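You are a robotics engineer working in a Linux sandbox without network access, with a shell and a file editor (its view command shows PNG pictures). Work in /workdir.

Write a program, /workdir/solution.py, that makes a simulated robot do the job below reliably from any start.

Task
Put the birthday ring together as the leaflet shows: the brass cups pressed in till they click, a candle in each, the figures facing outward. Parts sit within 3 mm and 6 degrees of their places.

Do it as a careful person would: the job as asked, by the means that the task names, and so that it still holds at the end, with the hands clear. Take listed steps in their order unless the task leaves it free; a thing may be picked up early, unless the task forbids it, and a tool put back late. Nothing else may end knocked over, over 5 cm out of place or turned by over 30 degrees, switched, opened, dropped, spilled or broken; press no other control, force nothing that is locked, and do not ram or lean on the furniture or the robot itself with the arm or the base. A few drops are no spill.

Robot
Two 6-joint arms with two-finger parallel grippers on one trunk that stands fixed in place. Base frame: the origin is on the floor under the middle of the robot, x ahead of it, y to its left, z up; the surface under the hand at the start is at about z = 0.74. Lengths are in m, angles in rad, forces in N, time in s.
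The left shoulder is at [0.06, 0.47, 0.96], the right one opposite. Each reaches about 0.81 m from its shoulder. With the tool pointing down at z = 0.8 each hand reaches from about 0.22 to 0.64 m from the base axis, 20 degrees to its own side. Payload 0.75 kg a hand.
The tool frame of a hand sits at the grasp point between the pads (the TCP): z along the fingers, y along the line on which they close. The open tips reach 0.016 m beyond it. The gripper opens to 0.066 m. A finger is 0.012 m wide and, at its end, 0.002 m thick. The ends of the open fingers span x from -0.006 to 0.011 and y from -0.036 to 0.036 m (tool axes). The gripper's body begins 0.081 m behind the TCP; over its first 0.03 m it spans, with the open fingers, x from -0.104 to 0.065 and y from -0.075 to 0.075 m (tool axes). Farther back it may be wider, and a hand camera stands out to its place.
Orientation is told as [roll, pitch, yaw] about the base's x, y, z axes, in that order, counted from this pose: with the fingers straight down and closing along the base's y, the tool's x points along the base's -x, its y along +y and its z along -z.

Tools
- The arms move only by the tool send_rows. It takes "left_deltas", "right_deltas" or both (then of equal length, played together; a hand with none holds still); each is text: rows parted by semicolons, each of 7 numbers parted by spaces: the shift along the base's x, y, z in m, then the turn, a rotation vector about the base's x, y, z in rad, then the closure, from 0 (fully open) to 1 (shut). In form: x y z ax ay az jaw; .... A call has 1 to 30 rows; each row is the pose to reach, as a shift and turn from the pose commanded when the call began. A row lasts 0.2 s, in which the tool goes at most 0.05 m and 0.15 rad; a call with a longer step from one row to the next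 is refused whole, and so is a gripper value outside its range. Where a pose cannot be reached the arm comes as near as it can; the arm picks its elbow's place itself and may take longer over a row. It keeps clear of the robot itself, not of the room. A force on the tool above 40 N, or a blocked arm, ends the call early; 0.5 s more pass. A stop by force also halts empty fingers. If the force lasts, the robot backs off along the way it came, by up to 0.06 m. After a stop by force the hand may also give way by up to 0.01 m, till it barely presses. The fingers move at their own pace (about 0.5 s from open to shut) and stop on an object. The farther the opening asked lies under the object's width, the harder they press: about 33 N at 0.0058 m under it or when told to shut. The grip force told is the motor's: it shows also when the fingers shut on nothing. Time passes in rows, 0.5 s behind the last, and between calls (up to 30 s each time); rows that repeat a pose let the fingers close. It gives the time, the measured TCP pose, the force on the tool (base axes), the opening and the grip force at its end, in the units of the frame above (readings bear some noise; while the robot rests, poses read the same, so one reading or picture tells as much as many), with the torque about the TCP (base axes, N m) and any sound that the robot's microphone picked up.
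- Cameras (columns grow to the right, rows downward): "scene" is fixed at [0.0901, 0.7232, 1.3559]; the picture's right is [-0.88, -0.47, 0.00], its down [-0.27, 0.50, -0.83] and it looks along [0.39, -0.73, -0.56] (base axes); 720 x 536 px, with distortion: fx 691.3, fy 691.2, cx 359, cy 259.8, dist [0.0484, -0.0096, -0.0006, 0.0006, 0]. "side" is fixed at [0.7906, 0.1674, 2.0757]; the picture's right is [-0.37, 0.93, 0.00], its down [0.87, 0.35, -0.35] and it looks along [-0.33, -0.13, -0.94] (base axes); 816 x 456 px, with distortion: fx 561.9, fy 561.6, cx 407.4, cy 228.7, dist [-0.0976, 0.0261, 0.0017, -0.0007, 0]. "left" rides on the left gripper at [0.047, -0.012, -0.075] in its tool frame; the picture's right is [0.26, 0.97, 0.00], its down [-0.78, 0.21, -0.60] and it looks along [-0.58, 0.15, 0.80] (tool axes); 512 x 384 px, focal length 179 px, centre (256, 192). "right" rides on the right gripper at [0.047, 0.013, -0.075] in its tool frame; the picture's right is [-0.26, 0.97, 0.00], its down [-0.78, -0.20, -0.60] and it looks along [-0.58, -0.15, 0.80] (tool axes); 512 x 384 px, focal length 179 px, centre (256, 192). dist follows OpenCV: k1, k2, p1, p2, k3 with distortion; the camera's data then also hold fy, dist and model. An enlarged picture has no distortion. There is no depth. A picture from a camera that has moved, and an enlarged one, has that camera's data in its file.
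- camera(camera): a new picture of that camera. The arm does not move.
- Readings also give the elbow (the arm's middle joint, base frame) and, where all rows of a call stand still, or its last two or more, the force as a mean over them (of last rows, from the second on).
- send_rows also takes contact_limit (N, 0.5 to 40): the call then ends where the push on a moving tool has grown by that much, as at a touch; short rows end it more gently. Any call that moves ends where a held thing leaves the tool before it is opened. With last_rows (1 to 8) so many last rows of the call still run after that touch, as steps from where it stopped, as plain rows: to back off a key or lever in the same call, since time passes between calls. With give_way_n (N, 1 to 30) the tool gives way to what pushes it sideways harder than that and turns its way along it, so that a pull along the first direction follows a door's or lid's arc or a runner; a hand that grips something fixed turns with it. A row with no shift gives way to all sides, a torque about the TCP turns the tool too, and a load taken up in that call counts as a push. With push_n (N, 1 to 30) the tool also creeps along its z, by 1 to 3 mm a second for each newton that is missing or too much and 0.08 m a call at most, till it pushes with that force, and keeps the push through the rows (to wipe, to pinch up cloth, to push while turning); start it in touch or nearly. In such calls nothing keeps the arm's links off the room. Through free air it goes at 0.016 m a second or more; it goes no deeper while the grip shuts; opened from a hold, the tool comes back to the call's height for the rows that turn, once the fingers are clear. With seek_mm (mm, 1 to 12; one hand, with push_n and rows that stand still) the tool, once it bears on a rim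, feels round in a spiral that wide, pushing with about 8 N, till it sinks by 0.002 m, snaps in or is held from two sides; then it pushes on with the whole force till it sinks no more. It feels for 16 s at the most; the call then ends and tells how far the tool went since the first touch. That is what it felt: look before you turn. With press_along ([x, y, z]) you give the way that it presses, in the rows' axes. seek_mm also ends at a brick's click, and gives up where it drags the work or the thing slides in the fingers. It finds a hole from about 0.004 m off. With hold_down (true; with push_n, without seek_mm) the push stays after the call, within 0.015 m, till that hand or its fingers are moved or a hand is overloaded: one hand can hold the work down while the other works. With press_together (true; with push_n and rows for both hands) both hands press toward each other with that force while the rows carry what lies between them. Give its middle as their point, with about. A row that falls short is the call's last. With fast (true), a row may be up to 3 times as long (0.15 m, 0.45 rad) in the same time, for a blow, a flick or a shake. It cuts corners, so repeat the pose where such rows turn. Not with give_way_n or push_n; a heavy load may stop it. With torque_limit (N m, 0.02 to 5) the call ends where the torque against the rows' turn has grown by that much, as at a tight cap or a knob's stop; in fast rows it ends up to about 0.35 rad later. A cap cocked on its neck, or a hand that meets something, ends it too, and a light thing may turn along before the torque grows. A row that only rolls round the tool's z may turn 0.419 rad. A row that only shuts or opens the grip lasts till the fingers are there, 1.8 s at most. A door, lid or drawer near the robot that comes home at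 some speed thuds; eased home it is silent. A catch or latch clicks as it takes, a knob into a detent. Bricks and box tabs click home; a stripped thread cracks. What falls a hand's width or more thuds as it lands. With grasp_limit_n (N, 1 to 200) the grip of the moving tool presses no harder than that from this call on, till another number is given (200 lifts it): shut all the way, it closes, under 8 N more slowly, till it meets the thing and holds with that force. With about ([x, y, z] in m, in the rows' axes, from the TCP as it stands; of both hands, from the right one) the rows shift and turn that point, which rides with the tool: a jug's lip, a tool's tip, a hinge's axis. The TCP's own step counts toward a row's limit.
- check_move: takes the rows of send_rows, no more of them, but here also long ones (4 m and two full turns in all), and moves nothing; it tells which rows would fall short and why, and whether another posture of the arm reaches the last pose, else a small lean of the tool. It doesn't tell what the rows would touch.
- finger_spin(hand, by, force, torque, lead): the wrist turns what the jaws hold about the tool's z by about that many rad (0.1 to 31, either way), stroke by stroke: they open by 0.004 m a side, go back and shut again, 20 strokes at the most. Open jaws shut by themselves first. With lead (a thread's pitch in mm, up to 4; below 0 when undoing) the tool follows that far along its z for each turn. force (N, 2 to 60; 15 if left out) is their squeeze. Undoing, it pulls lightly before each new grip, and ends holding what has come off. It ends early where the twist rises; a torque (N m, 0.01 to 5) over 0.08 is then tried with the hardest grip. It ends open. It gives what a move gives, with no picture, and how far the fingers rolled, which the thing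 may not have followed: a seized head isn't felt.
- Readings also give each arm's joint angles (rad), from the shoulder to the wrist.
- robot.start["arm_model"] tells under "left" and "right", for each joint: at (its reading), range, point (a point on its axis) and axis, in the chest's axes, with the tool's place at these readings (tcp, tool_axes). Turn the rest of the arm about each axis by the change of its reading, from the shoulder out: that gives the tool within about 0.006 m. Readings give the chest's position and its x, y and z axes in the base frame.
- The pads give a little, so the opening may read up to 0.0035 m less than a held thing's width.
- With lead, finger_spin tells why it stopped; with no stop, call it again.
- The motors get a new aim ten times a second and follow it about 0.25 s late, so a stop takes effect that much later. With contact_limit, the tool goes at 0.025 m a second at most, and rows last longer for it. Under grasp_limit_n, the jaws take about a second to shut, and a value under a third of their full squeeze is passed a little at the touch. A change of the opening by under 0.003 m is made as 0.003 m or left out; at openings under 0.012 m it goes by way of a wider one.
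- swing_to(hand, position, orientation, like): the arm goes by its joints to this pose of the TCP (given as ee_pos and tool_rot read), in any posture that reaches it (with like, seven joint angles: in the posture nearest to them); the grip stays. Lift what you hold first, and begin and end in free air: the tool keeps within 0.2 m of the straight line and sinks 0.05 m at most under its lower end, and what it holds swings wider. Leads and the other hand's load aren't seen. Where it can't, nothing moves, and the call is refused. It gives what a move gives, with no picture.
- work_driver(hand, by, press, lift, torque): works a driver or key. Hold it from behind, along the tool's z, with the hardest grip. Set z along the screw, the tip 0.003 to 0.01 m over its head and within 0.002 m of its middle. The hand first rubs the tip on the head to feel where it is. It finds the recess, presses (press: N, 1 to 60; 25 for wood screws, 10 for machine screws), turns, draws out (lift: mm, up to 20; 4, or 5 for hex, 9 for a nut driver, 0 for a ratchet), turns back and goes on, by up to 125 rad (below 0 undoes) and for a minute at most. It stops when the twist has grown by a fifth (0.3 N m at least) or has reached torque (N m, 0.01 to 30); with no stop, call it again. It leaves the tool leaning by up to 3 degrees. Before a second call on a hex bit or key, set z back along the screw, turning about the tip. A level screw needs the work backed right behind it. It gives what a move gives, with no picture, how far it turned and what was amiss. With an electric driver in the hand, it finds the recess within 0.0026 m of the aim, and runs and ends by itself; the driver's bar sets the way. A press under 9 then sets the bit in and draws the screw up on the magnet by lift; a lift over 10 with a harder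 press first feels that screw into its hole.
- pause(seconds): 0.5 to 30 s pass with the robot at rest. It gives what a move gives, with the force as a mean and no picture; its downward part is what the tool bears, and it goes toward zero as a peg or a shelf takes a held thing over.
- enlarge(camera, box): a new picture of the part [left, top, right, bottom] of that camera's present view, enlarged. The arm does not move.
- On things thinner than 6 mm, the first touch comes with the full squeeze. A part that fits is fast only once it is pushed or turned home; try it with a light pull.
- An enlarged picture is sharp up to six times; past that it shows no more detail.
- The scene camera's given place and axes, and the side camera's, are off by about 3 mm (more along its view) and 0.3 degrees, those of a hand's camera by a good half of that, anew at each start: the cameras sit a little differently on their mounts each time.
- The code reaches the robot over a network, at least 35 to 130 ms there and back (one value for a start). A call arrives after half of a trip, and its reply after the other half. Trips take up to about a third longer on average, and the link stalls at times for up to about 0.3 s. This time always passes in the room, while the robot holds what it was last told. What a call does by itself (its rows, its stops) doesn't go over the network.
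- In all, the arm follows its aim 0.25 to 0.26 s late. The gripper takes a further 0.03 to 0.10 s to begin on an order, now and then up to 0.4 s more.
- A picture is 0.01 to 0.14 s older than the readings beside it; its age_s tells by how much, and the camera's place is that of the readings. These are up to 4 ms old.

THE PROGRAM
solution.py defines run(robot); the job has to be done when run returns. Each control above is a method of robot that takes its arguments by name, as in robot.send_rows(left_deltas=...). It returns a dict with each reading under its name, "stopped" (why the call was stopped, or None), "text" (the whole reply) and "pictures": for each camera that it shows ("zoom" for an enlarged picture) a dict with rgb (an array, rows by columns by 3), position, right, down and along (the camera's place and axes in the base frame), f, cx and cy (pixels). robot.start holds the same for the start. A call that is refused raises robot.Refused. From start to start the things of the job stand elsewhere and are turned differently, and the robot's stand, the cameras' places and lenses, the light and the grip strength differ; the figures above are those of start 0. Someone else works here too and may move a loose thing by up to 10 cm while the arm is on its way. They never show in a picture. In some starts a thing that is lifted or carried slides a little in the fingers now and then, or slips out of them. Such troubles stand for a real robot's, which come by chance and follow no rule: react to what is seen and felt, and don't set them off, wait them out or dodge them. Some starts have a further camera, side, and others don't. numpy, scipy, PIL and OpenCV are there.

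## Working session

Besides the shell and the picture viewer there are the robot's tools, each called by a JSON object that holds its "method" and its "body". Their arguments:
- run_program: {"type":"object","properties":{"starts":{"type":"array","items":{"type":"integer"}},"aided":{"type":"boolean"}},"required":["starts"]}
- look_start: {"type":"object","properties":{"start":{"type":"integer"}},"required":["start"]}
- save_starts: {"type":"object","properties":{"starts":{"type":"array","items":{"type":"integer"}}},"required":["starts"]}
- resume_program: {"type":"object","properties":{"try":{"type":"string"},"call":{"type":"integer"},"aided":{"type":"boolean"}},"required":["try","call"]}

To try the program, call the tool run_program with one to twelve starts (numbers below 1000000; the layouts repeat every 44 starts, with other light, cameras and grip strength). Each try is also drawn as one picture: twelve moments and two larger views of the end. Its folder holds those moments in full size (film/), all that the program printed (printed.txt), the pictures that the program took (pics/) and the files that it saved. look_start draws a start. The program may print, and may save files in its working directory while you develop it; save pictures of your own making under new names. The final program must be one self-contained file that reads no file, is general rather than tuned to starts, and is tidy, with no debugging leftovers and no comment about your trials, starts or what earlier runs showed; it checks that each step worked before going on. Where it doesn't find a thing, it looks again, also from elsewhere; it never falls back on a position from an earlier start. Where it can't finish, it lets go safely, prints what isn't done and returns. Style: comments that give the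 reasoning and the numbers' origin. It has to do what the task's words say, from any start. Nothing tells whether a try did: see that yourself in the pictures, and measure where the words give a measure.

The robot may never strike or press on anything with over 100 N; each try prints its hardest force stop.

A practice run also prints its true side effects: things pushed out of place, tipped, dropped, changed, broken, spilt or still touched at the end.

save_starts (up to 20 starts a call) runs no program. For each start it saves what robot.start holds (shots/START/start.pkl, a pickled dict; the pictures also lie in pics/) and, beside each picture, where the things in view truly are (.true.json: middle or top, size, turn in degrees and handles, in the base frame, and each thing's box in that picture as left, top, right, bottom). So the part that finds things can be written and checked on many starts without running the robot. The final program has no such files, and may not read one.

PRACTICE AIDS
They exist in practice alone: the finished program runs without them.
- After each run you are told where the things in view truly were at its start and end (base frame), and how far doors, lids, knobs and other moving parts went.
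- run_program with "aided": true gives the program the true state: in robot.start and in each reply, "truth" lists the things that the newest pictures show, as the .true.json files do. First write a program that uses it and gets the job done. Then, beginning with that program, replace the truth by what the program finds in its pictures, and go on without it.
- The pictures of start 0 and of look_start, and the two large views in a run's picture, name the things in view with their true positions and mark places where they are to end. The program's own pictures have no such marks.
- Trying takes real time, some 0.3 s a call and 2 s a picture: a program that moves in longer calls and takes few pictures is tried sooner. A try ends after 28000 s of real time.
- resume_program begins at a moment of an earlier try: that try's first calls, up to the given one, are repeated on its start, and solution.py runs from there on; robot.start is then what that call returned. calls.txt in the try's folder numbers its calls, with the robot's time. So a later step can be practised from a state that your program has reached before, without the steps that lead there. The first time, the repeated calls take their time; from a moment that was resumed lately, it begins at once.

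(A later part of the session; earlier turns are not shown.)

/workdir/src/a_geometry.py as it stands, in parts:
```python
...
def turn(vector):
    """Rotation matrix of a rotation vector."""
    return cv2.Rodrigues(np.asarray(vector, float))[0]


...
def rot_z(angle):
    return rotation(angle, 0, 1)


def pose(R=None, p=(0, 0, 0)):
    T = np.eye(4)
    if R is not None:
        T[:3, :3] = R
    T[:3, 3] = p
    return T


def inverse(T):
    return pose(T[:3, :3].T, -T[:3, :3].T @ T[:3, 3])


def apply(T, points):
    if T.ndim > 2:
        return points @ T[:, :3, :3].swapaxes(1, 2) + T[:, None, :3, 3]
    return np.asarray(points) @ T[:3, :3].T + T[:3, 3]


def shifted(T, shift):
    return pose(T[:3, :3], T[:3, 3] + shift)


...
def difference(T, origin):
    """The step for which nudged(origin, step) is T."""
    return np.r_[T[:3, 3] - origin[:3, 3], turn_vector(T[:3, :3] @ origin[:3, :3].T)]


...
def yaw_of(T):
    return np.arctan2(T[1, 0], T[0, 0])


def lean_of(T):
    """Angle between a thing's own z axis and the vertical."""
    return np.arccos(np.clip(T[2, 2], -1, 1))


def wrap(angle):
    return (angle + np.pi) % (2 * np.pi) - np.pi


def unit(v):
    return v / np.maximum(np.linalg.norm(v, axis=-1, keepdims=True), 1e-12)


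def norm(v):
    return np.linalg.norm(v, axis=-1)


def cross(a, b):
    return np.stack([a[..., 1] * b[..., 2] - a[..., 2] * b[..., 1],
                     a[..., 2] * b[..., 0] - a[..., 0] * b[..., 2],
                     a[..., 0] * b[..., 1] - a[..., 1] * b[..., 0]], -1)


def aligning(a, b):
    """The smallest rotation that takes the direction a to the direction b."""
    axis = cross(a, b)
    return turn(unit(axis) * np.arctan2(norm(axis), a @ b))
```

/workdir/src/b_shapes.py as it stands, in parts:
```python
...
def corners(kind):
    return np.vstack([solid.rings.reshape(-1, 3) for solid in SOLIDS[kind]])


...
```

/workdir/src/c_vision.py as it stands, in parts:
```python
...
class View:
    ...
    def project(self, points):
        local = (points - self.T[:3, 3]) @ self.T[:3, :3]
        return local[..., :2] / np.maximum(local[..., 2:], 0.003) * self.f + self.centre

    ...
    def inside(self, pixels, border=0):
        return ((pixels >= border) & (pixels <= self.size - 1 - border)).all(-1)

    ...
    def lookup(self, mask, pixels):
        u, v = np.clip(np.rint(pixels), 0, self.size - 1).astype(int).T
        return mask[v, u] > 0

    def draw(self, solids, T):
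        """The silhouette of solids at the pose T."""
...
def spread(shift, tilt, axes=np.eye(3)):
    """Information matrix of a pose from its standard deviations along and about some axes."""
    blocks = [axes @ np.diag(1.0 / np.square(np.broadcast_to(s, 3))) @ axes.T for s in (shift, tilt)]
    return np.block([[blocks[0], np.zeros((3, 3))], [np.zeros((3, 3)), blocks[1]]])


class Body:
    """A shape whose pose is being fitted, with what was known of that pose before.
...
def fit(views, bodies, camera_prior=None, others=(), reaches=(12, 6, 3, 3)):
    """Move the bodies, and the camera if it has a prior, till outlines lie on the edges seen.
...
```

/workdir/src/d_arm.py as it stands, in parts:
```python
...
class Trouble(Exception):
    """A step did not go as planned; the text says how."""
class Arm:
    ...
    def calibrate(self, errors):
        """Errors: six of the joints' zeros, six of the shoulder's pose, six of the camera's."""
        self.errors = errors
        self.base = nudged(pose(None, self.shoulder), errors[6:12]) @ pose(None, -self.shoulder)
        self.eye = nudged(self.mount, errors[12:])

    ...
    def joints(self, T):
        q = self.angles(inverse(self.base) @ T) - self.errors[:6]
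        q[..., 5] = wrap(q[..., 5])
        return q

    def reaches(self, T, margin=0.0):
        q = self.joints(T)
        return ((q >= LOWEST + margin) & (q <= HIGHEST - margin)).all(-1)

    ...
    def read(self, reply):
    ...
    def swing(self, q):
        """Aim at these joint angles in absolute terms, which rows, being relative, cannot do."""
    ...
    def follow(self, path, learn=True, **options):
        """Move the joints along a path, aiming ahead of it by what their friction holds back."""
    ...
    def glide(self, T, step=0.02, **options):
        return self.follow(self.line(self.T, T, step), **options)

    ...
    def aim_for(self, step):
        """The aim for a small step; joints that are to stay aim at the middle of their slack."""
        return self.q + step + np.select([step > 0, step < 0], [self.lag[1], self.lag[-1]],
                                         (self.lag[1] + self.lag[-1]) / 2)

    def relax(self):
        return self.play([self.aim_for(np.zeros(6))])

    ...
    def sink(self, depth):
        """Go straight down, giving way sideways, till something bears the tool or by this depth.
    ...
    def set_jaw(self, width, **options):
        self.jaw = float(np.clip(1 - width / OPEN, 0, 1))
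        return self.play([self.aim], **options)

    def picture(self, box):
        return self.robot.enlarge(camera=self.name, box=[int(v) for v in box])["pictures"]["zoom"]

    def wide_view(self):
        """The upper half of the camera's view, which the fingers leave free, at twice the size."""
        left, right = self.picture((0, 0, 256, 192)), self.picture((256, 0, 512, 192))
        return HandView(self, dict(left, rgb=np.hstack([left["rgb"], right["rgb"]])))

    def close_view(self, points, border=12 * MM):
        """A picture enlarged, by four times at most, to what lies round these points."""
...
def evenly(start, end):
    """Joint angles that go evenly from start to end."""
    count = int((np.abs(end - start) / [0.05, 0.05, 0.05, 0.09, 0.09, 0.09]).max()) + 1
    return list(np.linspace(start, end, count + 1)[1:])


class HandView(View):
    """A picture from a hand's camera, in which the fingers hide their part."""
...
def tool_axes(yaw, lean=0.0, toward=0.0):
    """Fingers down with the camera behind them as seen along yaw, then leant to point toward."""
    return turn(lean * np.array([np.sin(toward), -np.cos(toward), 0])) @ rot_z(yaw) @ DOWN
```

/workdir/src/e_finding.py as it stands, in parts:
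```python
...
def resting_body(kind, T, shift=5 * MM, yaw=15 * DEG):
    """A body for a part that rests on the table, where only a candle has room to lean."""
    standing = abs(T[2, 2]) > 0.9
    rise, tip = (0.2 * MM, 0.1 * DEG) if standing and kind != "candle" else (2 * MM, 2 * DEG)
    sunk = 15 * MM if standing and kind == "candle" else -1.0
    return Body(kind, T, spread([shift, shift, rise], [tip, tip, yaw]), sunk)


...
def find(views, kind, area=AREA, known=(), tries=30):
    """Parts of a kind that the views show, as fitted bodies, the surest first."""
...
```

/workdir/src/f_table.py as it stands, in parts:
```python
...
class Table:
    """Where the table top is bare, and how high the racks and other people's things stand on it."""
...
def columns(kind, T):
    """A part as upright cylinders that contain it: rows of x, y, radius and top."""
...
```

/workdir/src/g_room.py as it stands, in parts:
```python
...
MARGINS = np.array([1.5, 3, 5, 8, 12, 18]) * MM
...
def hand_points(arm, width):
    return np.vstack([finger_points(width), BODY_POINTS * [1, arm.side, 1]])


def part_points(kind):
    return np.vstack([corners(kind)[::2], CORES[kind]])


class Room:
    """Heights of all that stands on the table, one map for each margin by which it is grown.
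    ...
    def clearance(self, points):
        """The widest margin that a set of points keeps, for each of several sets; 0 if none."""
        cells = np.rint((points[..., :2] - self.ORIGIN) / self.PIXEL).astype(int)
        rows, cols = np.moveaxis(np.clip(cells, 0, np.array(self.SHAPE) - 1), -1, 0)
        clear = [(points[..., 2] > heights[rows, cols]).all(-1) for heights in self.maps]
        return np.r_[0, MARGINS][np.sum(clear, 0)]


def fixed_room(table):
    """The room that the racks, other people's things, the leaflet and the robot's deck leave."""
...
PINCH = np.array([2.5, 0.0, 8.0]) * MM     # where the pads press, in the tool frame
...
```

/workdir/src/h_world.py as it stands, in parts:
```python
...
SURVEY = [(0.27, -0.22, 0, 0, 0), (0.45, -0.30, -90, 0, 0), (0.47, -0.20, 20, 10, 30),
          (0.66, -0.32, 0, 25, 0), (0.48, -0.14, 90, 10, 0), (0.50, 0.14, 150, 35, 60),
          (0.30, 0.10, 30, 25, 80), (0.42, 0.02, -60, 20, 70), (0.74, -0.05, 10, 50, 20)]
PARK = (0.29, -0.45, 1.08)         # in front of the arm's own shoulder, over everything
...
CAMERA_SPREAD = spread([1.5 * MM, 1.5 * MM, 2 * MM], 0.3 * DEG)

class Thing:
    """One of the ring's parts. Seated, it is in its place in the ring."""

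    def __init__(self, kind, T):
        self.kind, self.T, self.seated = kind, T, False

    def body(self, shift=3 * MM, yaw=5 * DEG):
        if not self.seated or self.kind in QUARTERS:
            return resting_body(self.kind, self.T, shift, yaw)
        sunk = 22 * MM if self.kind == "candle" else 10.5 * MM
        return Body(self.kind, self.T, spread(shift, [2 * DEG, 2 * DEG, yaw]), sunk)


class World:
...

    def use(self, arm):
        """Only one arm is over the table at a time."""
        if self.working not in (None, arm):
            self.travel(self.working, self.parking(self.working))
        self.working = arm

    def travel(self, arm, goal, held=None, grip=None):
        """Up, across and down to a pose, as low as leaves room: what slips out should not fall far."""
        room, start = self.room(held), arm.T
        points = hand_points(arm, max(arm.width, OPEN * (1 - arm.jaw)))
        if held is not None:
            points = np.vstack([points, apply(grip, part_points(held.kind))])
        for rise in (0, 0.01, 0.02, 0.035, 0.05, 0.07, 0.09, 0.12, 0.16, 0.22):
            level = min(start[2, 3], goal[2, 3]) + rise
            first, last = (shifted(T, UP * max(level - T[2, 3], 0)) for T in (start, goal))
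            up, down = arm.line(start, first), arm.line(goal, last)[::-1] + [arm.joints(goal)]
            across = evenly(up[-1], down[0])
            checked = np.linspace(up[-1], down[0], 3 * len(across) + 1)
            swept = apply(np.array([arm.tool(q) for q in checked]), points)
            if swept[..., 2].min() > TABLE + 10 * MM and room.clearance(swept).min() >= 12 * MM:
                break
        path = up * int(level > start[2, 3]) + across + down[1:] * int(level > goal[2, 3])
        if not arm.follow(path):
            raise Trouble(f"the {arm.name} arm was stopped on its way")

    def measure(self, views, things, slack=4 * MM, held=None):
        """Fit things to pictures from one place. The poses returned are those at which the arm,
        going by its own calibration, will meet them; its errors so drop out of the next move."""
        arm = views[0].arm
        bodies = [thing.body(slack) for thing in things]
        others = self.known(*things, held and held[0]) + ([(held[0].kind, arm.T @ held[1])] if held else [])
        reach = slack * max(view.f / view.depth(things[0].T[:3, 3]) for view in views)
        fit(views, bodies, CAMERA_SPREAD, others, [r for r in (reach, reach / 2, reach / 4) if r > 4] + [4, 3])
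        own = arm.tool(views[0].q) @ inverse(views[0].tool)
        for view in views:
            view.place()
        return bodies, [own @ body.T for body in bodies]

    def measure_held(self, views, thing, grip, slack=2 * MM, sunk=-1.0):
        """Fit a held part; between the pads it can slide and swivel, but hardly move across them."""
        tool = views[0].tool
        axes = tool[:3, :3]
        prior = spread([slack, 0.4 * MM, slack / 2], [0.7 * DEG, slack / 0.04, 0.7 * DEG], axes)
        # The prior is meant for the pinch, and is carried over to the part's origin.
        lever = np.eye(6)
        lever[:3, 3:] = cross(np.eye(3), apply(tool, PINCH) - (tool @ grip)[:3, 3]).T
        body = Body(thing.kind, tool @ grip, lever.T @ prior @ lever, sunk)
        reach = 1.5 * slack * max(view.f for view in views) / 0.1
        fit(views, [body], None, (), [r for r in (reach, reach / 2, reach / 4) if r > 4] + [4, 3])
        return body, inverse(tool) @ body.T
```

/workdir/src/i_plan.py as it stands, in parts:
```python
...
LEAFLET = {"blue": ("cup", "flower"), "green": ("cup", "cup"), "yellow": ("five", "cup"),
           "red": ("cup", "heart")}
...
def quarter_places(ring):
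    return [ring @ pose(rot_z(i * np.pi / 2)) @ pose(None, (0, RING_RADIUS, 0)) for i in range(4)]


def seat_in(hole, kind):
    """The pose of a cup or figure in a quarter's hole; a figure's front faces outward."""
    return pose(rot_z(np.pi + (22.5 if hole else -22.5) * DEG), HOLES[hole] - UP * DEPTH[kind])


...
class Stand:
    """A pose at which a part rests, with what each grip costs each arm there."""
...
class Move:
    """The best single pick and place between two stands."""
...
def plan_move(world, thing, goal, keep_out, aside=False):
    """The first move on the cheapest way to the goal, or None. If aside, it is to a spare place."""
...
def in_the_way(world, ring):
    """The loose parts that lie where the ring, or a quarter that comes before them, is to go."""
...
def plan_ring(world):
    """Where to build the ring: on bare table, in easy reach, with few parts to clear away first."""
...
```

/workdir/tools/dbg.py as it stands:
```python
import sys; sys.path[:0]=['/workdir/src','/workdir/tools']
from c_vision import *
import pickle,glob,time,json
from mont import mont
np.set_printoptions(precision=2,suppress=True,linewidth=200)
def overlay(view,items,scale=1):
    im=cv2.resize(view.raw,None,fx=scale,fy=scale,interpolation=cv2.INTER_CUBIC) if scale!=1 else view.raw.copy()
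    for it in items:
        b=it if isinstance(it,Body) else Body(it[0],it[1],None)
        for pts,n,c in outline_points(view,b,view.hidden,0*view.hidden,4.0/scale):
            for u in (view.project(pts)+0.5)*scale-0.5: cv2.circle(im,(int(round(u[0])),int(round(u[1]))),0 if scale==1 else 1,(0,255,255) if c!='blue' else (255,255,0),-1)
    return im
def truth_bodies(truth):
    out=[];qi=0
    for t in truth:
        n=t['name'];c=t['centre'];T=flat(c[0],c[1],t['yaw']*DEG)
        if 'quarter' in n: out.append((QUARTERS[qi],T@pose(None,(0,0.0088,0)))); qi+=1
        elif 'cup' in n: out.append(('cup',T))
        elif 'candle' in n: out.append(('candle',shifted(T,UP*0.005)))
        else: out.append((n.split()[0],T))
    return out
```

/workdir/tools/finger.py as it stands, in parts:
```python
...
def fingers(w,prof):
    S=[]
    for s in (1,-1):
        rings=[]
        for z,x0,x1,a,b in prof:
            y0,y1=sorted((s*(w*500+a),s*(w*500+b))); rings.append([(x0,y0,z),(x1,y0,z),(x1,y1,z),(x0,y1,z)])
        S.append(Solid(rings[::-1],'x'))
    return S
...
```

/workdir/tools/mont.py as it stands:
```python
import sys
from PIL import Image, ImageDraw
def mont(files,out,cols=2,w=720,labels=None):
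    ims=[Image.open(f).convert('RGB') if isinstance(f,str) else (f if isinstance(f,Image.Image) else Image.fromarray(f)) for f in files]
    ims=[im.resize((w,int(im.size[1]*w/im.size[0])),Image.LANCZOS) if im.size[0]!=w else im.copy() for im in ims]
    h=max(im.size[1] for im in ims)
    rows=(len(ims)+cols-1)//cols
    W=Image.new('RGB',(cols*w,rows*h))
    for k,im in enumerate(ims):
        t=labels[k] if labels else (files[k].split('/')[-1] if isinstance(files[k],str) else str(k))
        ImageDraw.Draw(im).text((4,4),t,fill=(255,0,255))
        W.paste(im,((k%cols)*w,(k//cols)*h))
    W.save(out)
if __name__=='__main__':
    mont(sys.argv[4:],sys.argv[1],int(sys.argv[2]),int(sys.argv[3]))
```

```bash
cd /workdir && python - <<'EOF'
p='src/h_world.py'; s=open(p).read()
i=s.index('class Thing:'); j=s.index('    def use(self, arm):')
s=s[:i]+'''# The share of a part's outline that has to fit. Parts that are there score 0.7 to 1 in a close
# picture, and a bare spot or a part that lies some millimetres off scores under 0.5.
FITS = 0.55


class Missing(Trouble):
    """A part is not where it was thought to be."""

    def __init__(self, thing, text="is not where it was"):
        super().__init__(f"the {thing} {text}")
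        self.thing = thing


class Thing:
    """One of the ring's parts. In a quarter's hole, it goes along with that quarter, its base."""

    def __init__(self, kind, T):
        self.kind, self.local, self.base = kind, T, None
        self.seated = self.clicked = False

    def __str__(self):
        return self.kind + " quarter" * (self.kind in QUARTERS)

    @property
    def T(self):
        return self.local if self.base is None else self.base.T @ self.local

    @T.setter
    def T(self, T):
        self.local = T if self.base is None else inverse(self.base.T) @ T

    def put(self, T, base=None):
        self.base, self.T = base, T

    def body(self, shift=3 * MM, yaw=5 * DEG):
        if self.base is None:
            return resting_body(self.kind, self.T, shift, yaw)
        return Body(self.kind, self.T, spread(shift, [3 * DEG, 3 * DEG, yaw]), DEPTH[self.kind] + 0.5 * MM)


def outline_of(kind, T):
    return apply(T, corners(kind))


def narrowing(reach):
    """Search distances in pixels for a fit that may start this far off."""
    return [r for r in (reach, reach / 2, reach / 4) if r > 4] + [4, 3]


class World:
    """The arms and what they have seen, with moves that keep clear of all of it."""

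    def __init__(self, robot):
        self.arms = [Arm(robot, name) for name in ("right", "left")]
        self.things, self.working = [], None
        self.table = self.fixed = None
        self.tours = 0

    def of_kind(self, *kinds):
        return [thing for thing in self.things if thing.kind in kinds]

    def known(self, *without):
        return [(thing.kind, thing.T) for thing in self.things if thing not in without]

    def room(self, *without):
        return Room(np.vstack([columns(*part) for part in self.known(*without)]), self.fixed)

    def parking(self, arm):
        return pose(DOWN, np.array(PARK) * [1, arm.side, 1])

    def tour(self):
        """Pictures of the whole table from 0.29 m above it; each tour turns the cameras anew."""
        self.use(None)
        spin = rot_z((0, 45, -45)[self.tours % 3] * DEG)
        self.tours += 1
        views = []
        for arm in self.arms:
            arm.jaw = 0.0
            for x, y, yaw, lean, toward in SURVEY:
                R = tool_axes(yaw * DEG * arm.side, lean * DEG, toward * DEG * arm.side)
                place = np.array([x, y * arm.side, TABLE]) + R[:, 2] * 0.29 / R[2, 2] - R[:, 0] * 0.025
                arm.follow(evenly(arm.q, np.clip(arm.joints(pose(R @ spin, place)), LOWEST, HIGHEST)))
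                views.append(arm.wide_view())
            arm.follow(evenly(arm.q, arm.joints(self.parking(arm))))
        return views

    def begin(self):
        """Calibrate the arms on the quarters, and find everything."""
        for arm in self.arms:
            arm.swing(arm.joints(self.parking(arm)))
        for _ in range(3):
            views = self.tour()
            quarters = calibrate(self.arms, views)
            if quarters:
                return self.survey(views)
        raise Trouble("the four quarters were not all found")

    def survey(self, views=()):
        """Find all loose parts afresh, and map what else stands on the table."""
        views = list(views) or self.tour()
        for looks_left in (1, 0):
            self.things = [thing for thing in self.things if thing.seated]
            for kind in QUARTERS + FIGURES + ("cup", "candle"):
                wanted = COUNTS[kind] - len(self.of_kind(kind))
                found = find(views, kind, known=self.known())[:wanted] if wanted else []
                self.things += [Thing(kind, body.T) for body in found if body.score > 0.3]
            if len(self.things) == sum(COUNTS.values()) or not looks_left:
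                break
            views += self.tour()
        self.table = Table(views, self.known())
        self.fixed = fixed_room(self.table)

    def viewpoints(self, point, aside, distance):
        """Clear poses from which a camera sees a point at this distance, by an angle aside from
        the fingers' direction: the arm, the pose and the direction of sight for each."""
        room, found = self.room(), []
        for arm in self.arms:
            hand, away = hand_points(arm, OPEN), point - arm.shoulder
            sight = unit(np.array([-np.sin(aside), -arm.eye[1, 3] / 0.1, np.cos(aside)]))
            for yaw in np.arange(0, 360, 30) * DEG:
                for lean in np.array([0, 20, 40]) * DEG:
                    R = tool_axes(yaw, lean, np.arctan2(away[1], away[0]))
                    T = pose(R, point - R @ (sight * distance + arm.eye[:3, 3]))
                    points = apply(T, hand)
                    if (arm.reaches(T, 0.05) and points[:, 2].min() > TABLE + 0.03
                            and room.clearance(points) >= MARGINS[-1]):
                        found.append((arm, T, R @ sight))
        return found

    def go_and_look(self, arm, T):
        self.use(arm)
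        arm.jaw = 0.0
        self.travel(arm, T)

    def find_again(self, thing):
        """Search for a part round where it was last, from several sides, and then everywhere."""
        centre = np.r_[thing.T[:2, 3], TABLE]
        area = (np.maximum(centre[:2] - 0.17, AREA[0]), np.minimum(centre[:2] + 0.17, AREA[1]))
        options, views, sights = self.viewpoints(centre, 14 * DEG, 0.27), [], [-UP]
        while options and len(views) < 6:
            arm, T, sight = max(options, key=lambda option: norm(option[2] - sights).min()
                                + 0.15 * (option[0] is self.working))
            sights.append(sight)
            self.go_and_look(arm, T)
            views.append(arm.wide_view())
            if len(views) % 3 == 0:
                found = find(views, thing.kind, area, self.known(thing))
                if found and found[0].score > FITS:
                    return self.found_at(thing, found[0].T)
        self.found_at(thing, thing.T)
        thing.seated = False
        self.survey()

    def found_at(self, thing, T):
        if thing.seated and thing.kind in QUARTERS:
            # Joined quarters only move together.
            shift = T @ inverse(thing.T)
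            for quarter in self.of_kind(*QUARTERS):
                if quarter.seated:
                    quarter.T = shift @ quarter.T
        else:
            thing.put(T)
            thing.seated = thing.clicked = False

    def read_five(self, five):
        """Tell the five's front from its back, which only a picture of its face can."""
        middle = apply(five.T, [0, 0, 40 * MM])
        options = self.viewpoints(middle, 40 * DEG, 0.19) + self.viewpoints(middle, 20 * DEG, 0.17)
        options.sort(key=lambda option: -abs(option[2] @ five.T[:3, 1]) - 0.1 * (option[0] is self.working))
        lead = 0
        for arm, T, _ in options[:12:3]:
            self.go_and_look(arm, T)
            view = arm.close_view(outline_of("five", five.T))
            ways = [resting_body("five", five.T @ pose(rot_z(angle)), 3 * MM, 5 * DEG) for angle in (0, np.pi)]
            for body in ways:
                fit([view], [body], None, self.known(five), narrowing(5 * MM * view.f / 0.18))
            if max(body.score for body in ways) > FITS:
                lead += ways[0].matched - ways[1].matched
            if abs(lead) > 0.12 * ways[0].count:
                five.T = five.T @ pose(rot_z(np.pi * (lead < 0)))
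                return
        raise Missing(five, "cannot be read")

'''+s[j:]
s=s.replace('''        room, start = self.room(held), arm.T
''','''        if not arm.aim_known:
            arm.glide(shifted(arm.T, UP * 0.02))
            arm.swing(arm.aim_for(np.zeros(6)))
        room, start = self.room(held), arm.T
''')
s=s.replace('''        if not arm.follow(path):
            raise Trouble(f"the {arm.name} arm was stopped on its way")
''','''        if not arm.follow(path):
            raise Trouble(f"the {arm.name} arm was stopped on its way: {arm.reply['stopped']}")
''')
s=s.replace('''[r for r in (reach, reach / 2, reach / 4) if r > 4] + [4, 3])
        own =''','''narrowing(reach))
        own =''').replace('''(), [r for r in (reach, reach / 2, reach / 4) if r > 4] + [4, 3])''','''(), narrowing(reach))''')
i=s.index('    def measure(self'); j=s.index('    def measure_held')
s=s[:i]+'''    def measure(self, view, things, slack=4 * MM, held=None):
        """Fit things to a picture and note where they are. The poses returned are those at which
        the arm, going by its own calibration, will meet them; its errors so drop out."""
        arm = view.arm
        others = self.known(*things, held and held[0]) + ([(held[0].kind, arm.T @ held[1])] if held else [])
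        for shift in (slack, 2.5 * slack):
            bodies = [thing.body(shift) for thing in things]
            fit([view], bodies, CAMERA_SPREAD, others, narrowing(shift * view.f / view.depth(things[0].T[:3, 3])))
            own = arm.tool(view.q) @ inverse(view.tool)
            view.place()
            worst = min(bodies, key=lambda body: body.score)
            if worst.score > FITS + 0.15 * (shift == slack):
                break
        if worst.score < FITS:
            raise Missing(things[bodies.index(worst)])
        for thing, body in zip(things, bodies):
            if thing.seated and thing.kind in QUARTERS:
                self.found_at(thing, shifted(thing.T, body.T[:3, 3] - thing.T[:3, 3]))
        for thing, body in zip(things, bodies):
            thing.T = body.T
        return [own @ body.T for body in bodies]

'''+s[j:]
i=s.index('\n    def measure_held')
s=s[:i]
open(p,'w').write(s)
EOF
cat > src/j_errand.py <<'EOF'
from i_plan import *


# ---------------------------------------------------------------- picking and placing

TIPS = np.array([(x, 0, 16) for x in (-1, 7.3)]) * MM    # the ends of the fingers' last edge


def lowest_tip(tool):
    return TIPS[apply(tool, TIPS)[:, 2].argmin()]


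class Errand:
    """One pick and place. While the part is gripped, held is its pose in the tool frame."""

    def __init__(self, world, thing, move):
        self.world, self.thing, self.kind, self.move = world, thing, thing.kind, move
        self.arm, self.grip = move.arm, move.grip
        self.held = self.origin = None

    def over(self, tool, T):
        """A tool pose raised till the fingertips are 15 mm over the part at T."""
        top = outline_of(self.kind, T)[:, 2].max()
        return shifted(tool, UP * (top + 15 * MM - apply(tool, TIPS)[:, 2].min()))

    def holds(self):
        # The pads give, so the opening reads up to 3.5 mm under the part's width.
        return self.held is not None and -4.5 * MM < self.arm.width - self.grip.width < 3 * MM

    def check(self, moved=True):
        """Make sure that a move ran to its end with the part still in the fingers."""
        if self.held is not None:
            self.thing.put(self.arm.T @ self.held)
            if not self.holds():
                raise Missing(self.thing, "slipped out of the fingers")
        if not moved:
            raise Trouble(f"the {self.arm.name} arm was stopped: {self.arm.reply['stopped']}")

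    def pick(self):
        """Take the part; False if a close look shows that the move has to be planned again."""
        arm, thing, planned = self.arm, self.thing, self.move.start
        self.world.use(arm)
        thing.T, arm.jaw = planned, 1 - self.grip.opening / OPEN
        self.world.travel(arm, self.over(planned @ self.grip.T, planned))
        T, = self.world.measure(arm.close_view(outline_of(self.kind, planned)), [thing], 5 * MM)
        off = difference(thing.T, planned)
        if norm(off[:2]) > 4 * MM or norm(off[3:]) > 8 * DEG:
            return False
        tool = T @ self.grip.T
        self.check(arm.glide(tool, 0.008))
        for _ in range(2):
            # Sideways the fingers centre the part; along their width and length they do not.
            if norm(((arm.T[:3, 3] - tool[:3, 3]) @ tool[:3, :3]) * [1, 0.7, 1]) > 2.2 * MM:
                self.check(arm.glide(tool))
        if norm(arm.T[:3, 3] - tool[:3, 3]) > 5 * MM:
            raise Missing(thing, "cannot be reached by the fingers")
        pinch = apply(inverse(arm.T) @ T @ self.grip.T, PINCH)
        arm.set_jaw(0)
        self.origin, self.held = T, shifted(inverse(self.grip.T), (pinch - PINCH) * [1, 0, 1])
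        thing.seated = False
        self.check()
        self.check(arm.glide(shifted(arm.T, UP * 0.03), 0.006))
        self.see_held(arm.close_view(outline_of(self.kind, thing.T)))
        return True

    def see_held(self, view):
        """Fit the held part; between the pads it can slide and swivel, but hardly move across them."""
        tool, bodies = view.tool, []
        for slack in (2 * MM, 7 * MM):
            prior = spread([slack, 0.4 * MM, slack / 2], [0.7 * DEG, slack / 0.04, 0.7 * DEG], tool[:3, :3])
            # That holds at the pinch, and is carried over to the part's origin.
            lever = np.eye(6)
            lever[:3, 3:] = cross(np.eye(3), apply(tool, PINCH) - (tool @ self.held)[:3, 3]).T
            bodies.append(Body(self.kind, tool @ self.held, lever.T @ prior @ lever))
            fit([view], bodies[-1:], None, (), narrowing(1.5 * slack * view.f / 0.1))
            if bodies[-1].score > 0.8:
                break
        body = max(bodies, key=lambda body: body.score)
        if body.score < FITS:
            raise Trouble(f"the {self.thing} cannot be made out in the fingers")
        self.held = inverse(tool) @ body.T

    def carry(self, T):
        try:
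            self.world.travel(self.arm, T @ inverse(self.held), self.thing, self.held)
        finally:
            self.check()

    def bring_to(self, T):
        """The tool's pose that puts the held part at T; a round part keeps its turn."""
        if self.kind in ("cup", "candle") and T[2, 2] > 0.9:
            now = (self.arm.T @ self.held)[:3, :3]
            T = pose(aligning(now[:, 2], UP) @ now, T[:3, 3])
        return T @ inverse(self.held)

    def height_over(self, T):
        return (self.arm.T @ self.held)[2, 3] - T[2, 3]

    def let_go(self, base=None):
        """Open the fingers and rise clear of the part."""
        arm = self.arm
        arm.relax()
        self.thing.put(arm.T @ self.held, base)
        self.held = None
        arm.set_jaw(self.grip.opening)
        self.check(arm.glide(self.over(arm.T, self.thing.T), 0.006))

    def put_down(self, T):
        arm, thing = self.arm, self.thing
        self.carry(shifted(T, UP * 15 * MM))
        self.see_held(arm.close_view(outline_of(self.kind, thing.T)))
        self.check(arm.glide(shifted(T, UP * 3 * MM) @ inverse(self.held), 0.004))
        self.check(arm.sink(self.height_over(T) + 4 * MM))
        if self.height_over(T) > 5 * MM:
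            raise Trouble(f"something lies under the {thing}")
        self.let_go()
        thing.T = shifted(T, (thing.T[:3, 3] - T[:3, 3]) * [1, 1, 0])
        self.world.measure(arm.close_view(outline_of(self.kind, thing.T)), [thing])

    def insert(self, locate, point, span=0.0):
        """Lower the part into its seat, which locate looks for, with the given point of it first."""
        arm, depth = self.arm, DEPTH[self.kind]
        for _ in range(5):
            seat = locate()
            self.check(arm.dip(self.bring_to(shifted(seat, UP * (depth - 1 * MM))), apply(self.held, point), span))
            self.check(arm.sink(self.height_over(seat) + 4 * MM))
            if self.height_over(seat) < 4 * MM:
                return
            self.check(arm.glide(shifted(arm.T, UP * (depth + 12 * MM - self.height_over(seat))), 0.006))
        raise Trouble(f"the {self.thing} does not go in")

    def plug(self, quarter, seat):
        """Set a cup, candle or figure into a quarter, in whose frame seat is its pose."""
        arm, thing, depth = self.arm, self.thing, DEPTH[self.kind]

        def locate():
            hole = apply(quarter.T @ seat, UP * depth)
            view = arm.close_view(np.vstack([outline_of(self.kind, thing.T), hole]), 25 * MM)
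            self.see_held(view)
            T, = self.world.measure(view, [quarter], held=(thing, self.held))
            return T @ seat

        self.carry(shifted(self.move.end, UP * (depth + 12 * MM)))
        self.insert(locate, np.zeros(3))
        self.let_go(quarter)

    def see_joint(self, neighbour, joint):
        """Where a quarter's end is, seen from a pose nearby in which the hand does not hide it."""
        arm, tool = self.arm, shifted(self.move.end, UP * 0.033) @ inverse(self.held)
        rim = outline_of(neighbour.kind, neighbour.T)
        rim = rim[(norm(rim - apply(neighbour.T, joint)) < 0.055) & (rim[:, 2] > TABLE + 10 * MM)]
        whole = HandView(arm, arm.picture((0, 0, 512, 384)))
        cover = whole.hidden | whole.draw(SOLIDS[self.kind], arm.T @ self.held)
        room = self.world.room(self.thing)
        load = np.vstack([hand_points(arm, arm.width), apply(self.held, part_points(self.kind))])

        def worth(T):
            pixels = whole.project(apply(arm.T @ inverse(T), rim))
            shown = np.mean(whole.inside(pixels, 10) & ~whole.lookup(cover, pixels))
            return min(shown, 0.85) - norm(T[:3, 3] - tool[:3, 3]) / 0.2

        steps = np.arange(-4, 5) * 0.02
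        poses = sorted((shifted(tool, (x, y, z)) for x in steps for y in steps for z in (0, 0.04)), key=worth)
        best = next((T for T in poses[::-1] if arm.reaches(T) and room.clearance(apply(T, load)) >= 8 * MM), tool)
        self.carry(best @ self.held)
        return self.world.measure(arm.close_view(rim), [neighbour], held=(self.thing, self.held))[0]

    def join(self, before, after=None):
        """Lower a quarter's knob into the socket before it; the last one also takes the first knob."""
        arm, thing = self.arm, self.thing

        def locate():
            seat = self.see_joint(before, SOCKET) @ NEXT_QUARTER
            if after is not None:
                # The three lie with some play, so the misfit is shared between both joints.
                knob, socket = apply(seat, KNOB), apply(self.see_joint(after, KNOB), KNOB)
                R = aligning(unit(apply(seat, SOCKET) - knob), unit(socket - knob)) @ seat[:3, :3]
                seat = pose(R, (knob + socket - R @ (KNOB + SOCKET)) / 2)
            self.carry(shifted(seat, UP * 0.033))
            self.see_held(arm.close_view(outline_of(self.kind, thing.T)))
            return seat

        self.carry(shifted(self.move.end, UP * 0.033))
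        self.insert(locate, *((KNOB, 0.02) if after is None else ((KNOB + SOCKET) / 2, 0.06)))
        self.let_go()
        thing.T = before.T @ NEXT_QUARTER

    def give_up(self):
        """After trouble: put back what is still held, and get the hand clear."""
        arm = self.arm
        if self.holds():
            self.carry(shifted(self.origin, UP * 0.03))
            self.check(arm.dip(shifted(self.origin, UP * 15 * MM) @ inverse(self.held), self.held[:3, 3]))
            self.check(arm.sink(self.height_over(self.origin) + 4 * MM))
            self.let_go()
            self.thing.T = self.origin
        else:
            self.held = None
            arm.set_jaw(max(self.grip.opening, arm.width))
            arm.glide(shifted(arm.T, UP * 0.04), 0.008)
EOF
cat > src/k_job.py <<'EOF'
from j_errand import *


# ---------------------------------------------------------------- the job

class Place:
    """A place in the ring. Seat is the pose, in its quarter's frame, of a part that goes into a hole."""

    def __init__(self, kind, quarter, seat=None):
        self.kind, self.quarter, self.seat, self.thing = kind, quarter, seat, None

    def __str__(self):
        return f"the {self.kind} quarter" if self.seat is None else f"a {self.kind} in the {self.quarter} quarter"

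    @property
    def filled(self):
        return self.thing is not None and self.thing.seated


def leaflet_places():
    """All places, in the order of the leaflet's steps."""
    holes = [(kind, quarter, seat_in(hole, kind)) for quarter, kinds in LEAFLET.items()
             for hole, kind in enumerate(kinds)]
    cups = [Place(*hole) for hole in holes if hole[0] == "cup"]
    candles = [Place("candle", cup.quarter, shifted(cup.seat, UP * (CUP_HEIGHT - DEPTH["candle"]))) for cup in cups]
    figures = [Place(*hole) for kind in FIGURES for hole in holes if hole[0] == kind]
    return [Place(kind, kind) for kind in QUARTERS] + cups + candles + figures


class Job:
    """Does whichever of the leaflet's steps comes first among those that are not done."""

    def __init__(self, robot):
        self.world, self.places = World(robot), leaflet_places()
        self.site = self.errand = None
        self.force = 20.0          # what the last cup took

    def undone(self):
        return [place for place in self.places
                if not place.filled or place.kind == "cup" and not place.thing.clicked]

    def quarter(self, kind):
        return self.places[QUARTERS.index(kind)].thing

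    @property
    def ring(self):
        blue = self.places[0]
        return blue.thing.T @ pose(None, (0, -RING_RADIUS, 0)) if blue.filled else self.site

    def goal(self, place):
        i = QUARTERS.index(place.quarter)
        if self.places[i].filled:
            T = self.places[i].thing.T
        elif i and self.places[i - 1].filled:
            T = self.places[i - 1].thing.T @ NEXT_QUARTER
        else:
            T = quarter_places(self.ring)[i]
        return T if place.seat is None else T @ place.seat

    def keep_out(self):
        return np.array([[*self.ring[:2, 3], 0.115, TABLE]])

    def set_aside(self, thing):
        goal = next(self.goal(place) for place in self.undone() if place.kind == thing.kind)
        move = plan_move(self.world, thing, goal, self.keep_out(), aside=True)
        if move is None:
            return False
        self.errand = Errand(self.world, thing, move)
        if self.errand.pick():
            self.errand.put_down(move.end)
        return True

    def unblock(self, thing, goal):
        """Move the loose part away that keeps the hands from a thing or from its goal."""
        world = self.world
        others = [other for other in world.things if not other.seated and other is not thing and other.kind != "candle"]
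        for T in (thing.T, goal):
            others.sort(key=lambda other: norm(other.T[:2, 3] - T[:2, 3]))
            if np.isinf(Stand(world, thing.kind, T, world.room(thing)).costs.min()):
                for count in range(1, 4):
                    if np.isfinite(Stand(world, thing.kind, T, world.room(thing, *others[:count])).costs.min()):
                        if any(self.set_aside(other) for other in others[:count][::-1]):
                            return
        raise Stuck(f"no hand can bring the {thing} to its place")

    def step(self, place):
        """One pick and place toward filling a place."""
        world = self.world
        if place.filled:
            return self.press(place)
        if place.seat is None and any(self.set_aside(thing) for thing in in_the_way(world, self.ring)):
            return
        goal = self.goal(place)
        loose = sorted((thing for thing in world.of_kind(place.kind) if not thing.seated),
                       key=lambda thing: norm(thing.T[:2, 3] - goal[:2, 3]))
        if not loose:
            raise Stuck(f"no {place.kind} is to be seen")
        if place.kind == "five":
            world.read_five(loose[0])
        for thing in loose:
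            move = plan_move(world, thing, goal, self.keep_out())
            if move is not None:
                break
        else:
            return self.unblock(loose[0], goal)
        errand = self.errand = Errand(world, thing, move)
        if not errand.pick():
            return
        if not move.final or place.kind == "blue":
            errand.put_down(move.end)
        elif place.seat is None:
            i = QUARTERS.index(place.kind)
            errand.join(self.quarter(QUARTERS[i - 1]), self.quarter("blue") if i == 3 else None)
        else:
            errand.plug(self.quarter(place.quarter), place.seat)
        if move.final:
            place.thing = thing
            self.inspect(place, errand.arm)

    def inspect(self, place, arm):
        """Measure how a part sits against the quarter that holds it, and note whether that will do."""
        thing = place.thing
        if place.kind != "blue":
            base = self.quarter(QUARTERS[QUARTERS.index(place.quarter) - (place.seat is None)])
            seat = NEXT_QUARTER if place.seat is None else place.seat
            point = KNOB if place.seat is None else np.zeros(3)
            view = arm.close_view(np.vstack([outline_of(thing.kind, thing.T), apply(base.T @ seat, point)]), 0.025)
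            under, T = self.world.measure(view, [base, thing], 3 * MM)
            off = difference(T @ pose(None, point), under @ seat @ pose(None, point))
            turned = abs(wrap(2 * off[5]) / 2) if place.kind not in ("cup", "candle") else 0.0
            if norm(off[:3]) > 2.5 * MM or max(lean_of(T), turned) > 4.5 * DEG:
                thing.seated = False
                raise Trouble(f"the {thing} sits {norm(off[:3]) / MM:.1f} mm and "
                              f"{max(lean_of(T), turned) / DEG:.0f} degrees off its place")
        thing.seated = True

    def press(self, place):
        """Press a cup home by its rim with both fingertips, harder each time till it clicks."""
        world, cup = self.world, place.thing
        stand = Stand(world, "cup", cup.T, world.room(cup))
        stand.costs[[arm is not world.working for arm in world.arms]] += 3
        move = Move(world, stand, stand, True)
        arm, tool = move.arm, move.start @ move.grip.T
        tip = lowest_tip(tool)
        world.use(arm)
        arm.jaw = 1 - 18 * MM / OPEN

        def on_rim(T, height):
            return shifted(tool, apply(T, UP * (CUP_HEIGHT + height)) - apply(tool, tip))

        for force in np.arange(self.force, 46, 6):
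            world.travel(arm, on_rim(cup.T, 0.018))
            view = arm.close_view(outline_of("cup", cup.T), 0.03)
            T, = world.measure(view, [cup.base])
            arm.dip(on_rim(T @ place.seat, 2 * MM), tip)
            arm.clicked = False
            arm.press(tip, force)
            arm.glide(on_rim(T @ place.seat, 0.018), 0.006)
            if arm.clicked:
                cup.clicked, self.force = True, force
                cup.local = place.seat
                return
        raise Trouble("a cup does not click home")

    def run(self):
        world = self.world
        if world.table is None:
            world.begin()
            self.site = plan_ring(world)
        troubles = 0
        while self.undone() and troubles < 12:
            self.errand = None
            try:
                self.step(self.undone()[0])
            except Trouble as trouble:
                troubles += 1
                print(f"Trying again: {trouble}.")
                if self.errand:
                    self.errand.give_up()
                if isinstance(trouble, Missing):
                    world.find_again(trouble.thing)
                elif isinstance(trouble, Stuck):
                    world.survey()
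        world.use(None)


class Stuck(Trouble):
    pass


def run(robot):
    job = Job(robot)
    job.run()
    for place in job.undone():
        print(f"Not done: {place}.")
EOF
cat > tools/dev.py <<'EOF'
# dev harness: logs and overlays round the real modules
import sys,pickle,os,time,traceback; sys.path[:0]=['/workdir/src','/workdir/tools']
import k_job, j_errand, h_world, i_plan, d_arm, c_vision
from k_job import *
from dbg import overlay
np.set_printoptions(precision=1,suppress=True,linewidth=200)
F=open('log.txt','a'); ROBOT=[None]; N=[0]; JOB=[None]
def log(*a): print(*a,file=F,flush=True)
def mm(v): return np.array(v)*1000
class Spy:
    USUAL=('time','left_','right_','chest','stops so far','right joints allow','left joints allow')
    def __init__(s,r): s.r=r; s.n=0; s.t=0
    def __getattr__(s,k):
        f=getattr(s.r,k)
        if not callable(f) or k=='Refused': return f
        def g(**kw):
            r=f(**kw); s.n+=1; s.t=r.get('time',s.t)
            if k not in('camera','enlarge'):
                for l in r['text'].split('\n'):
                    if not l.startswith(s.USUAL): log('    >>',s.n,k,l[:200])
            return r
        return g
def shot(view,items,tag=''):
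    N[0]+=1; cv2.imwrite(f'o{N[0]:03d}{tag}.jpg',overlay(view,items)[...,::-1]); return N[0]
def save(job,name):
    w=job.world; r=w.arms[0].robot; fx=w.fixed; w.fixed=None; rs=[a.reply for a in w.arms]; e=job.errand; job.errand=None
    for a in w.arms: a.robot=None; a.reply=None
    pickle.dump(job,open(name,'wb')); w.fixed=fx; job.errand=e
    for a,x in zip(w.arms,rs): a.robot=r; a.reply=x
def restore(robot,path):
    job=pickle.load(open(path,'rb')); w=job.world; w.fixed=fixed_room(w.table)
    for a in w.arms: a.robot=robot; a.read(robot.start)
    return job
def wrap_(cls,name,before=None,after=None):
    f=getattr(cls,name)
    def g(self,*a,**k):
        c=before(self,*a,**k) if before else None
        r=f(self,*a,**k)
        if after: after(self,r,c,*a,**k)
        return r
    setattr(cls,name,g)
def fit_(views,bodies,*a,**k):
    T0=[b.T.copy() for b in bodies]; H=c_vision.fit(views,bodies,*a,**k)
    n=shot(views[0],bodies,bodies[-1].kind)
    log('   fit',f'o{n}',*[f'{b.kind} {b.score:.2f}/{b.count} {mm(difference(b.T,T))}' for b,T in zip(bodies,T0)]); return H
h_world.fit=j_errand.fit=k_job.fit=fit_
def things(w): return '; '.join(f"{t.kind} {t.T[0,3]:.3f},{t.T[1,3]:.3f}"+(f" y{yaw_of(t.T)/DEG:.0f}" if t.kind not in('cup','candle') else '')+(' LYING' if t.T[2,2]<.9 else '') for t in w.things if not t.seated)
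_find=h_world.find
def find_(views,kind,*a,**k):
    r=_find(views,kind,*a,**k); log('   find',kind,len(views),*[f"[{b.colour_score*100:.0f} {b.score*100:.0f} {b.T[0,3]:.3f},{b.T[1,3]:.3f}{' L'*int(b.T[2,2]<.9)}]" for b in r[:COUNTS[kind]+1]]); return r
h_world.find=find_
def step0(job,place):
    n=ROBOT[0].n; save(job,f'j{n}.pkl'); log(f'STEP call {n} t {ROBOT[0].t:.0f}',place,'ring',mm(job.ring[:2,3]),round(yaw_of(job.ring)/DEG))
wrap_(Job,'step',step0)
wrap_(World,'survey',None,lambda w,*a:log('SURVEY',things(w)))
wrap_(World,'find_again',lambda w,t:log('FIND AGAIN',t,'call',ROBOT[0].n))
wrap_(Errand,'pick',lambda e:log('  pick',e.kind,e.arm.name,'lean',e.grip.lean,'w',mm(e.grip.width),'final',e.move.final,mm(e.move.start[:2,3]),'->',mm(e.move.end[:2,3])),lambda e,r,c:log('  picked',r,'w',mm(e.arm.width).round(1)))
def dip1(a,r,c,T,p,span=0): d=difference(a.T@pose(None,p),T@pose(None,p)); log('   dip',ROBOT[0].n-c,'calls',mm(d),'F',a.reply[a.name+'_ft_force'])
wrap_(Arm,'dip',lambda *a:ROBOT[0].n,dip1)
wrap_(Arm,'sink',lambda a,d:(ROBOT[0].n,a.T),lambda a,r,c,d:log('   sink',ROBOT[0].n-c[0],'calls, to seat',round((d-.004)*1000,1),'went',mm(difference(a.T,c[1])),'F',a.reply[a.name+'_ft_force']))
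wrap_(Arm,'press',lambda a,p,f:a.T@pose(None,p),lambda a,r,c,p,f:log('   press',f,'clicked',a.clicked,mm(difference(a.T@pose(None,p),c))))
wrap_(Errand,'give_up',lambda e:log('GIVE UP holds',e.holds(),'w',mm(e.arm.width)))
def insp(job,r,c,place,arm):
    if place.seat is not None: log('  inspected',mm(difference(place.thing.local,place.seat)))
wrap_(Job,'inspect',None,insp)
import builtins
def print_(*a): log('PRINT',*a); builtins.print(str(a[0])[:90])
k_job.print=print_
def main(robot,resume=None,call=0):
    robot=ROBOT[0]=Spy(robot); robot.n=call
    job=JOB[0]=restore(robot,resume) if resume else Job(robot)
    try: job.run()
    except Exception: log(traceback.format_exc()); raise
    save(job,'end.pkl'); log('END',robot.n,[str(p) for p in job.undone()]); print('undone',len(job.undone()))
EOF
cat > solution.py <<'EOF'
import sys; sys.path[:0]=['/workdir/tools']
import dev
def run(robot): dev.main(robot)
EOF
cd /tmp && python -c "
import sys; sys.path[:0]=['/workdir/tools']
import dev; print([str(p) for p in dev.leaflet_places()])"
```

```text
['the blue quarter', 'the green quarter', 'the yellow quarter', 'the red quarter', 'a cup in the blue quarter', 'a cup in the green quarter', 'a cup in the green quarter', 'a cup in the yellow quarter', 'a cup in the red quarter', 'a candle in the blue quarter', 'a candle in the green quarter', 'a candle in the green quarter', 'a candle in the yellow quarter', 'a candle in the red quarter', 'a five in the yellow quarter', 'a flower in the blue quarter', 'a heart in the red quarter']
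```

{"method": "run_program", "body": {"starts": [0]}}

```text
start 0: the program ran to its end; ended at 971 s after 648 calls; force stops 4, the hardest at 41 N; side effects: none; picture: runs/023_start0/film.png
truly, at the start (base frame, m): ring quarter middle [0.537, 0.026, 0.749], turned -174.0 degrees; ring quarter middle [0.508, 0.255, 0.749], turned -63.0 degrees; ring quarter middle [0.338, -0.029, 0.749], turned 105.0 degrees; ring quarter middle [0.32, 0.249, 0.749], turned 37.0 degrees; birthday candle middle [0.562, -0.109, 0.785], turned 180.0 degrees; birthday candle middle [0.562, -0.148, 0.785], turned 180.0 degrees; birthday candle middle [0.562, -0.187, 0.785], turned 180.0 degrees; birthday candle middle [0.562, -0.226, 0.785], turned 180.0 degrees; birthday candle middle [0.562, -0.265, 0.785], turned 180.0 degrees; heart figure middle [0.348, -0.146, 0.764], turned 26.0 degrees; flower figure middle [0.517, -0.357, 0.768], turned 3.0 degrees; five figure middle [0.476, -0.051, 0.771], turned -64.0 degrees; brass candle cup middle [0.44, 0.129, 0.752], turned 69.0 degrees; brass candle cup middle [0.364, 0.139, 0.752], turned -6.0 degrees; brass candle cup middle [0.271, -0.258, 0.752], turned 144.0 degrees; brass candle cup middle [0.371, -0.336, 0.752], turned -170.0 degrees
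truly, at the end (base frame, m): ring quarter middle [0.35, -0.029, 0.749], turned 179.0 degrees; ring quarter middle [0.425, 0.044, 0.749], turned -91.0 degrees; ring quarter middle [0.352, 0.118, 0.749], turned -1.0 degrees; ring quarter middle [0.277, 0.045, 0.749], turned 89.0 degrees; birthday candle middle [0.562, -0.109, 0.785], turned 180.0 degrees; birthday candle middle [0.562, -0.148, 0.785], turned 180.0 degrees; birthday candle middle [0.562, -0.187, 0.785], turned 180.0 degrees; birthday candle middle [0.562, -0.226, 0.785], turned 180.0 degrees; birthday candle middle [0.562, -0.265, 0.785], turned 180.0 degrees; heart figure middle [0.348, -0.146, 0.764], turned 26.0 degrees; flower figure middle [0.517, -0.357, 0.768], turned 3.0 degrees; five figure middle [0.476, -0.051, 0.771], turned -64.0 degrees; brass candle cup middle [0.318, -0.031, 0.761], turned 55.0 degrees; brass candle cup middle [0.428, 0.075, 0.761], turned 25.0 degrees; brass candle cup middle [0.32, 0.12, 0.761], turned -47.0 degrees; brass candle cup middle [0.346, -0.342, 0.752], turned -178.0 degrees
Trying again: the yellow quarter cannot be reached by the fingers.
Trying again: the cup cannot be made out in the fingers.
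Trying again: the cup cannot be made out in the fingers.
Trying again: the cup cannot be made out in the fingers.
Trying again: the cup cannot be made out in the fingers.
Trying again: the cup cannot be made out in the fingers.
Trying again: the cup cannot be made out in the fingers.
Trying again: the cup cannot be made out in the fingers.
Trying again: the cup cannot be made out in the fingers.
Trying again: the cup cannot be made out in the fingers.
Trying again: the cup cannot be made out in the fingers.
Trying again: the cup cannot be made out in the fingers.
undone 9
```

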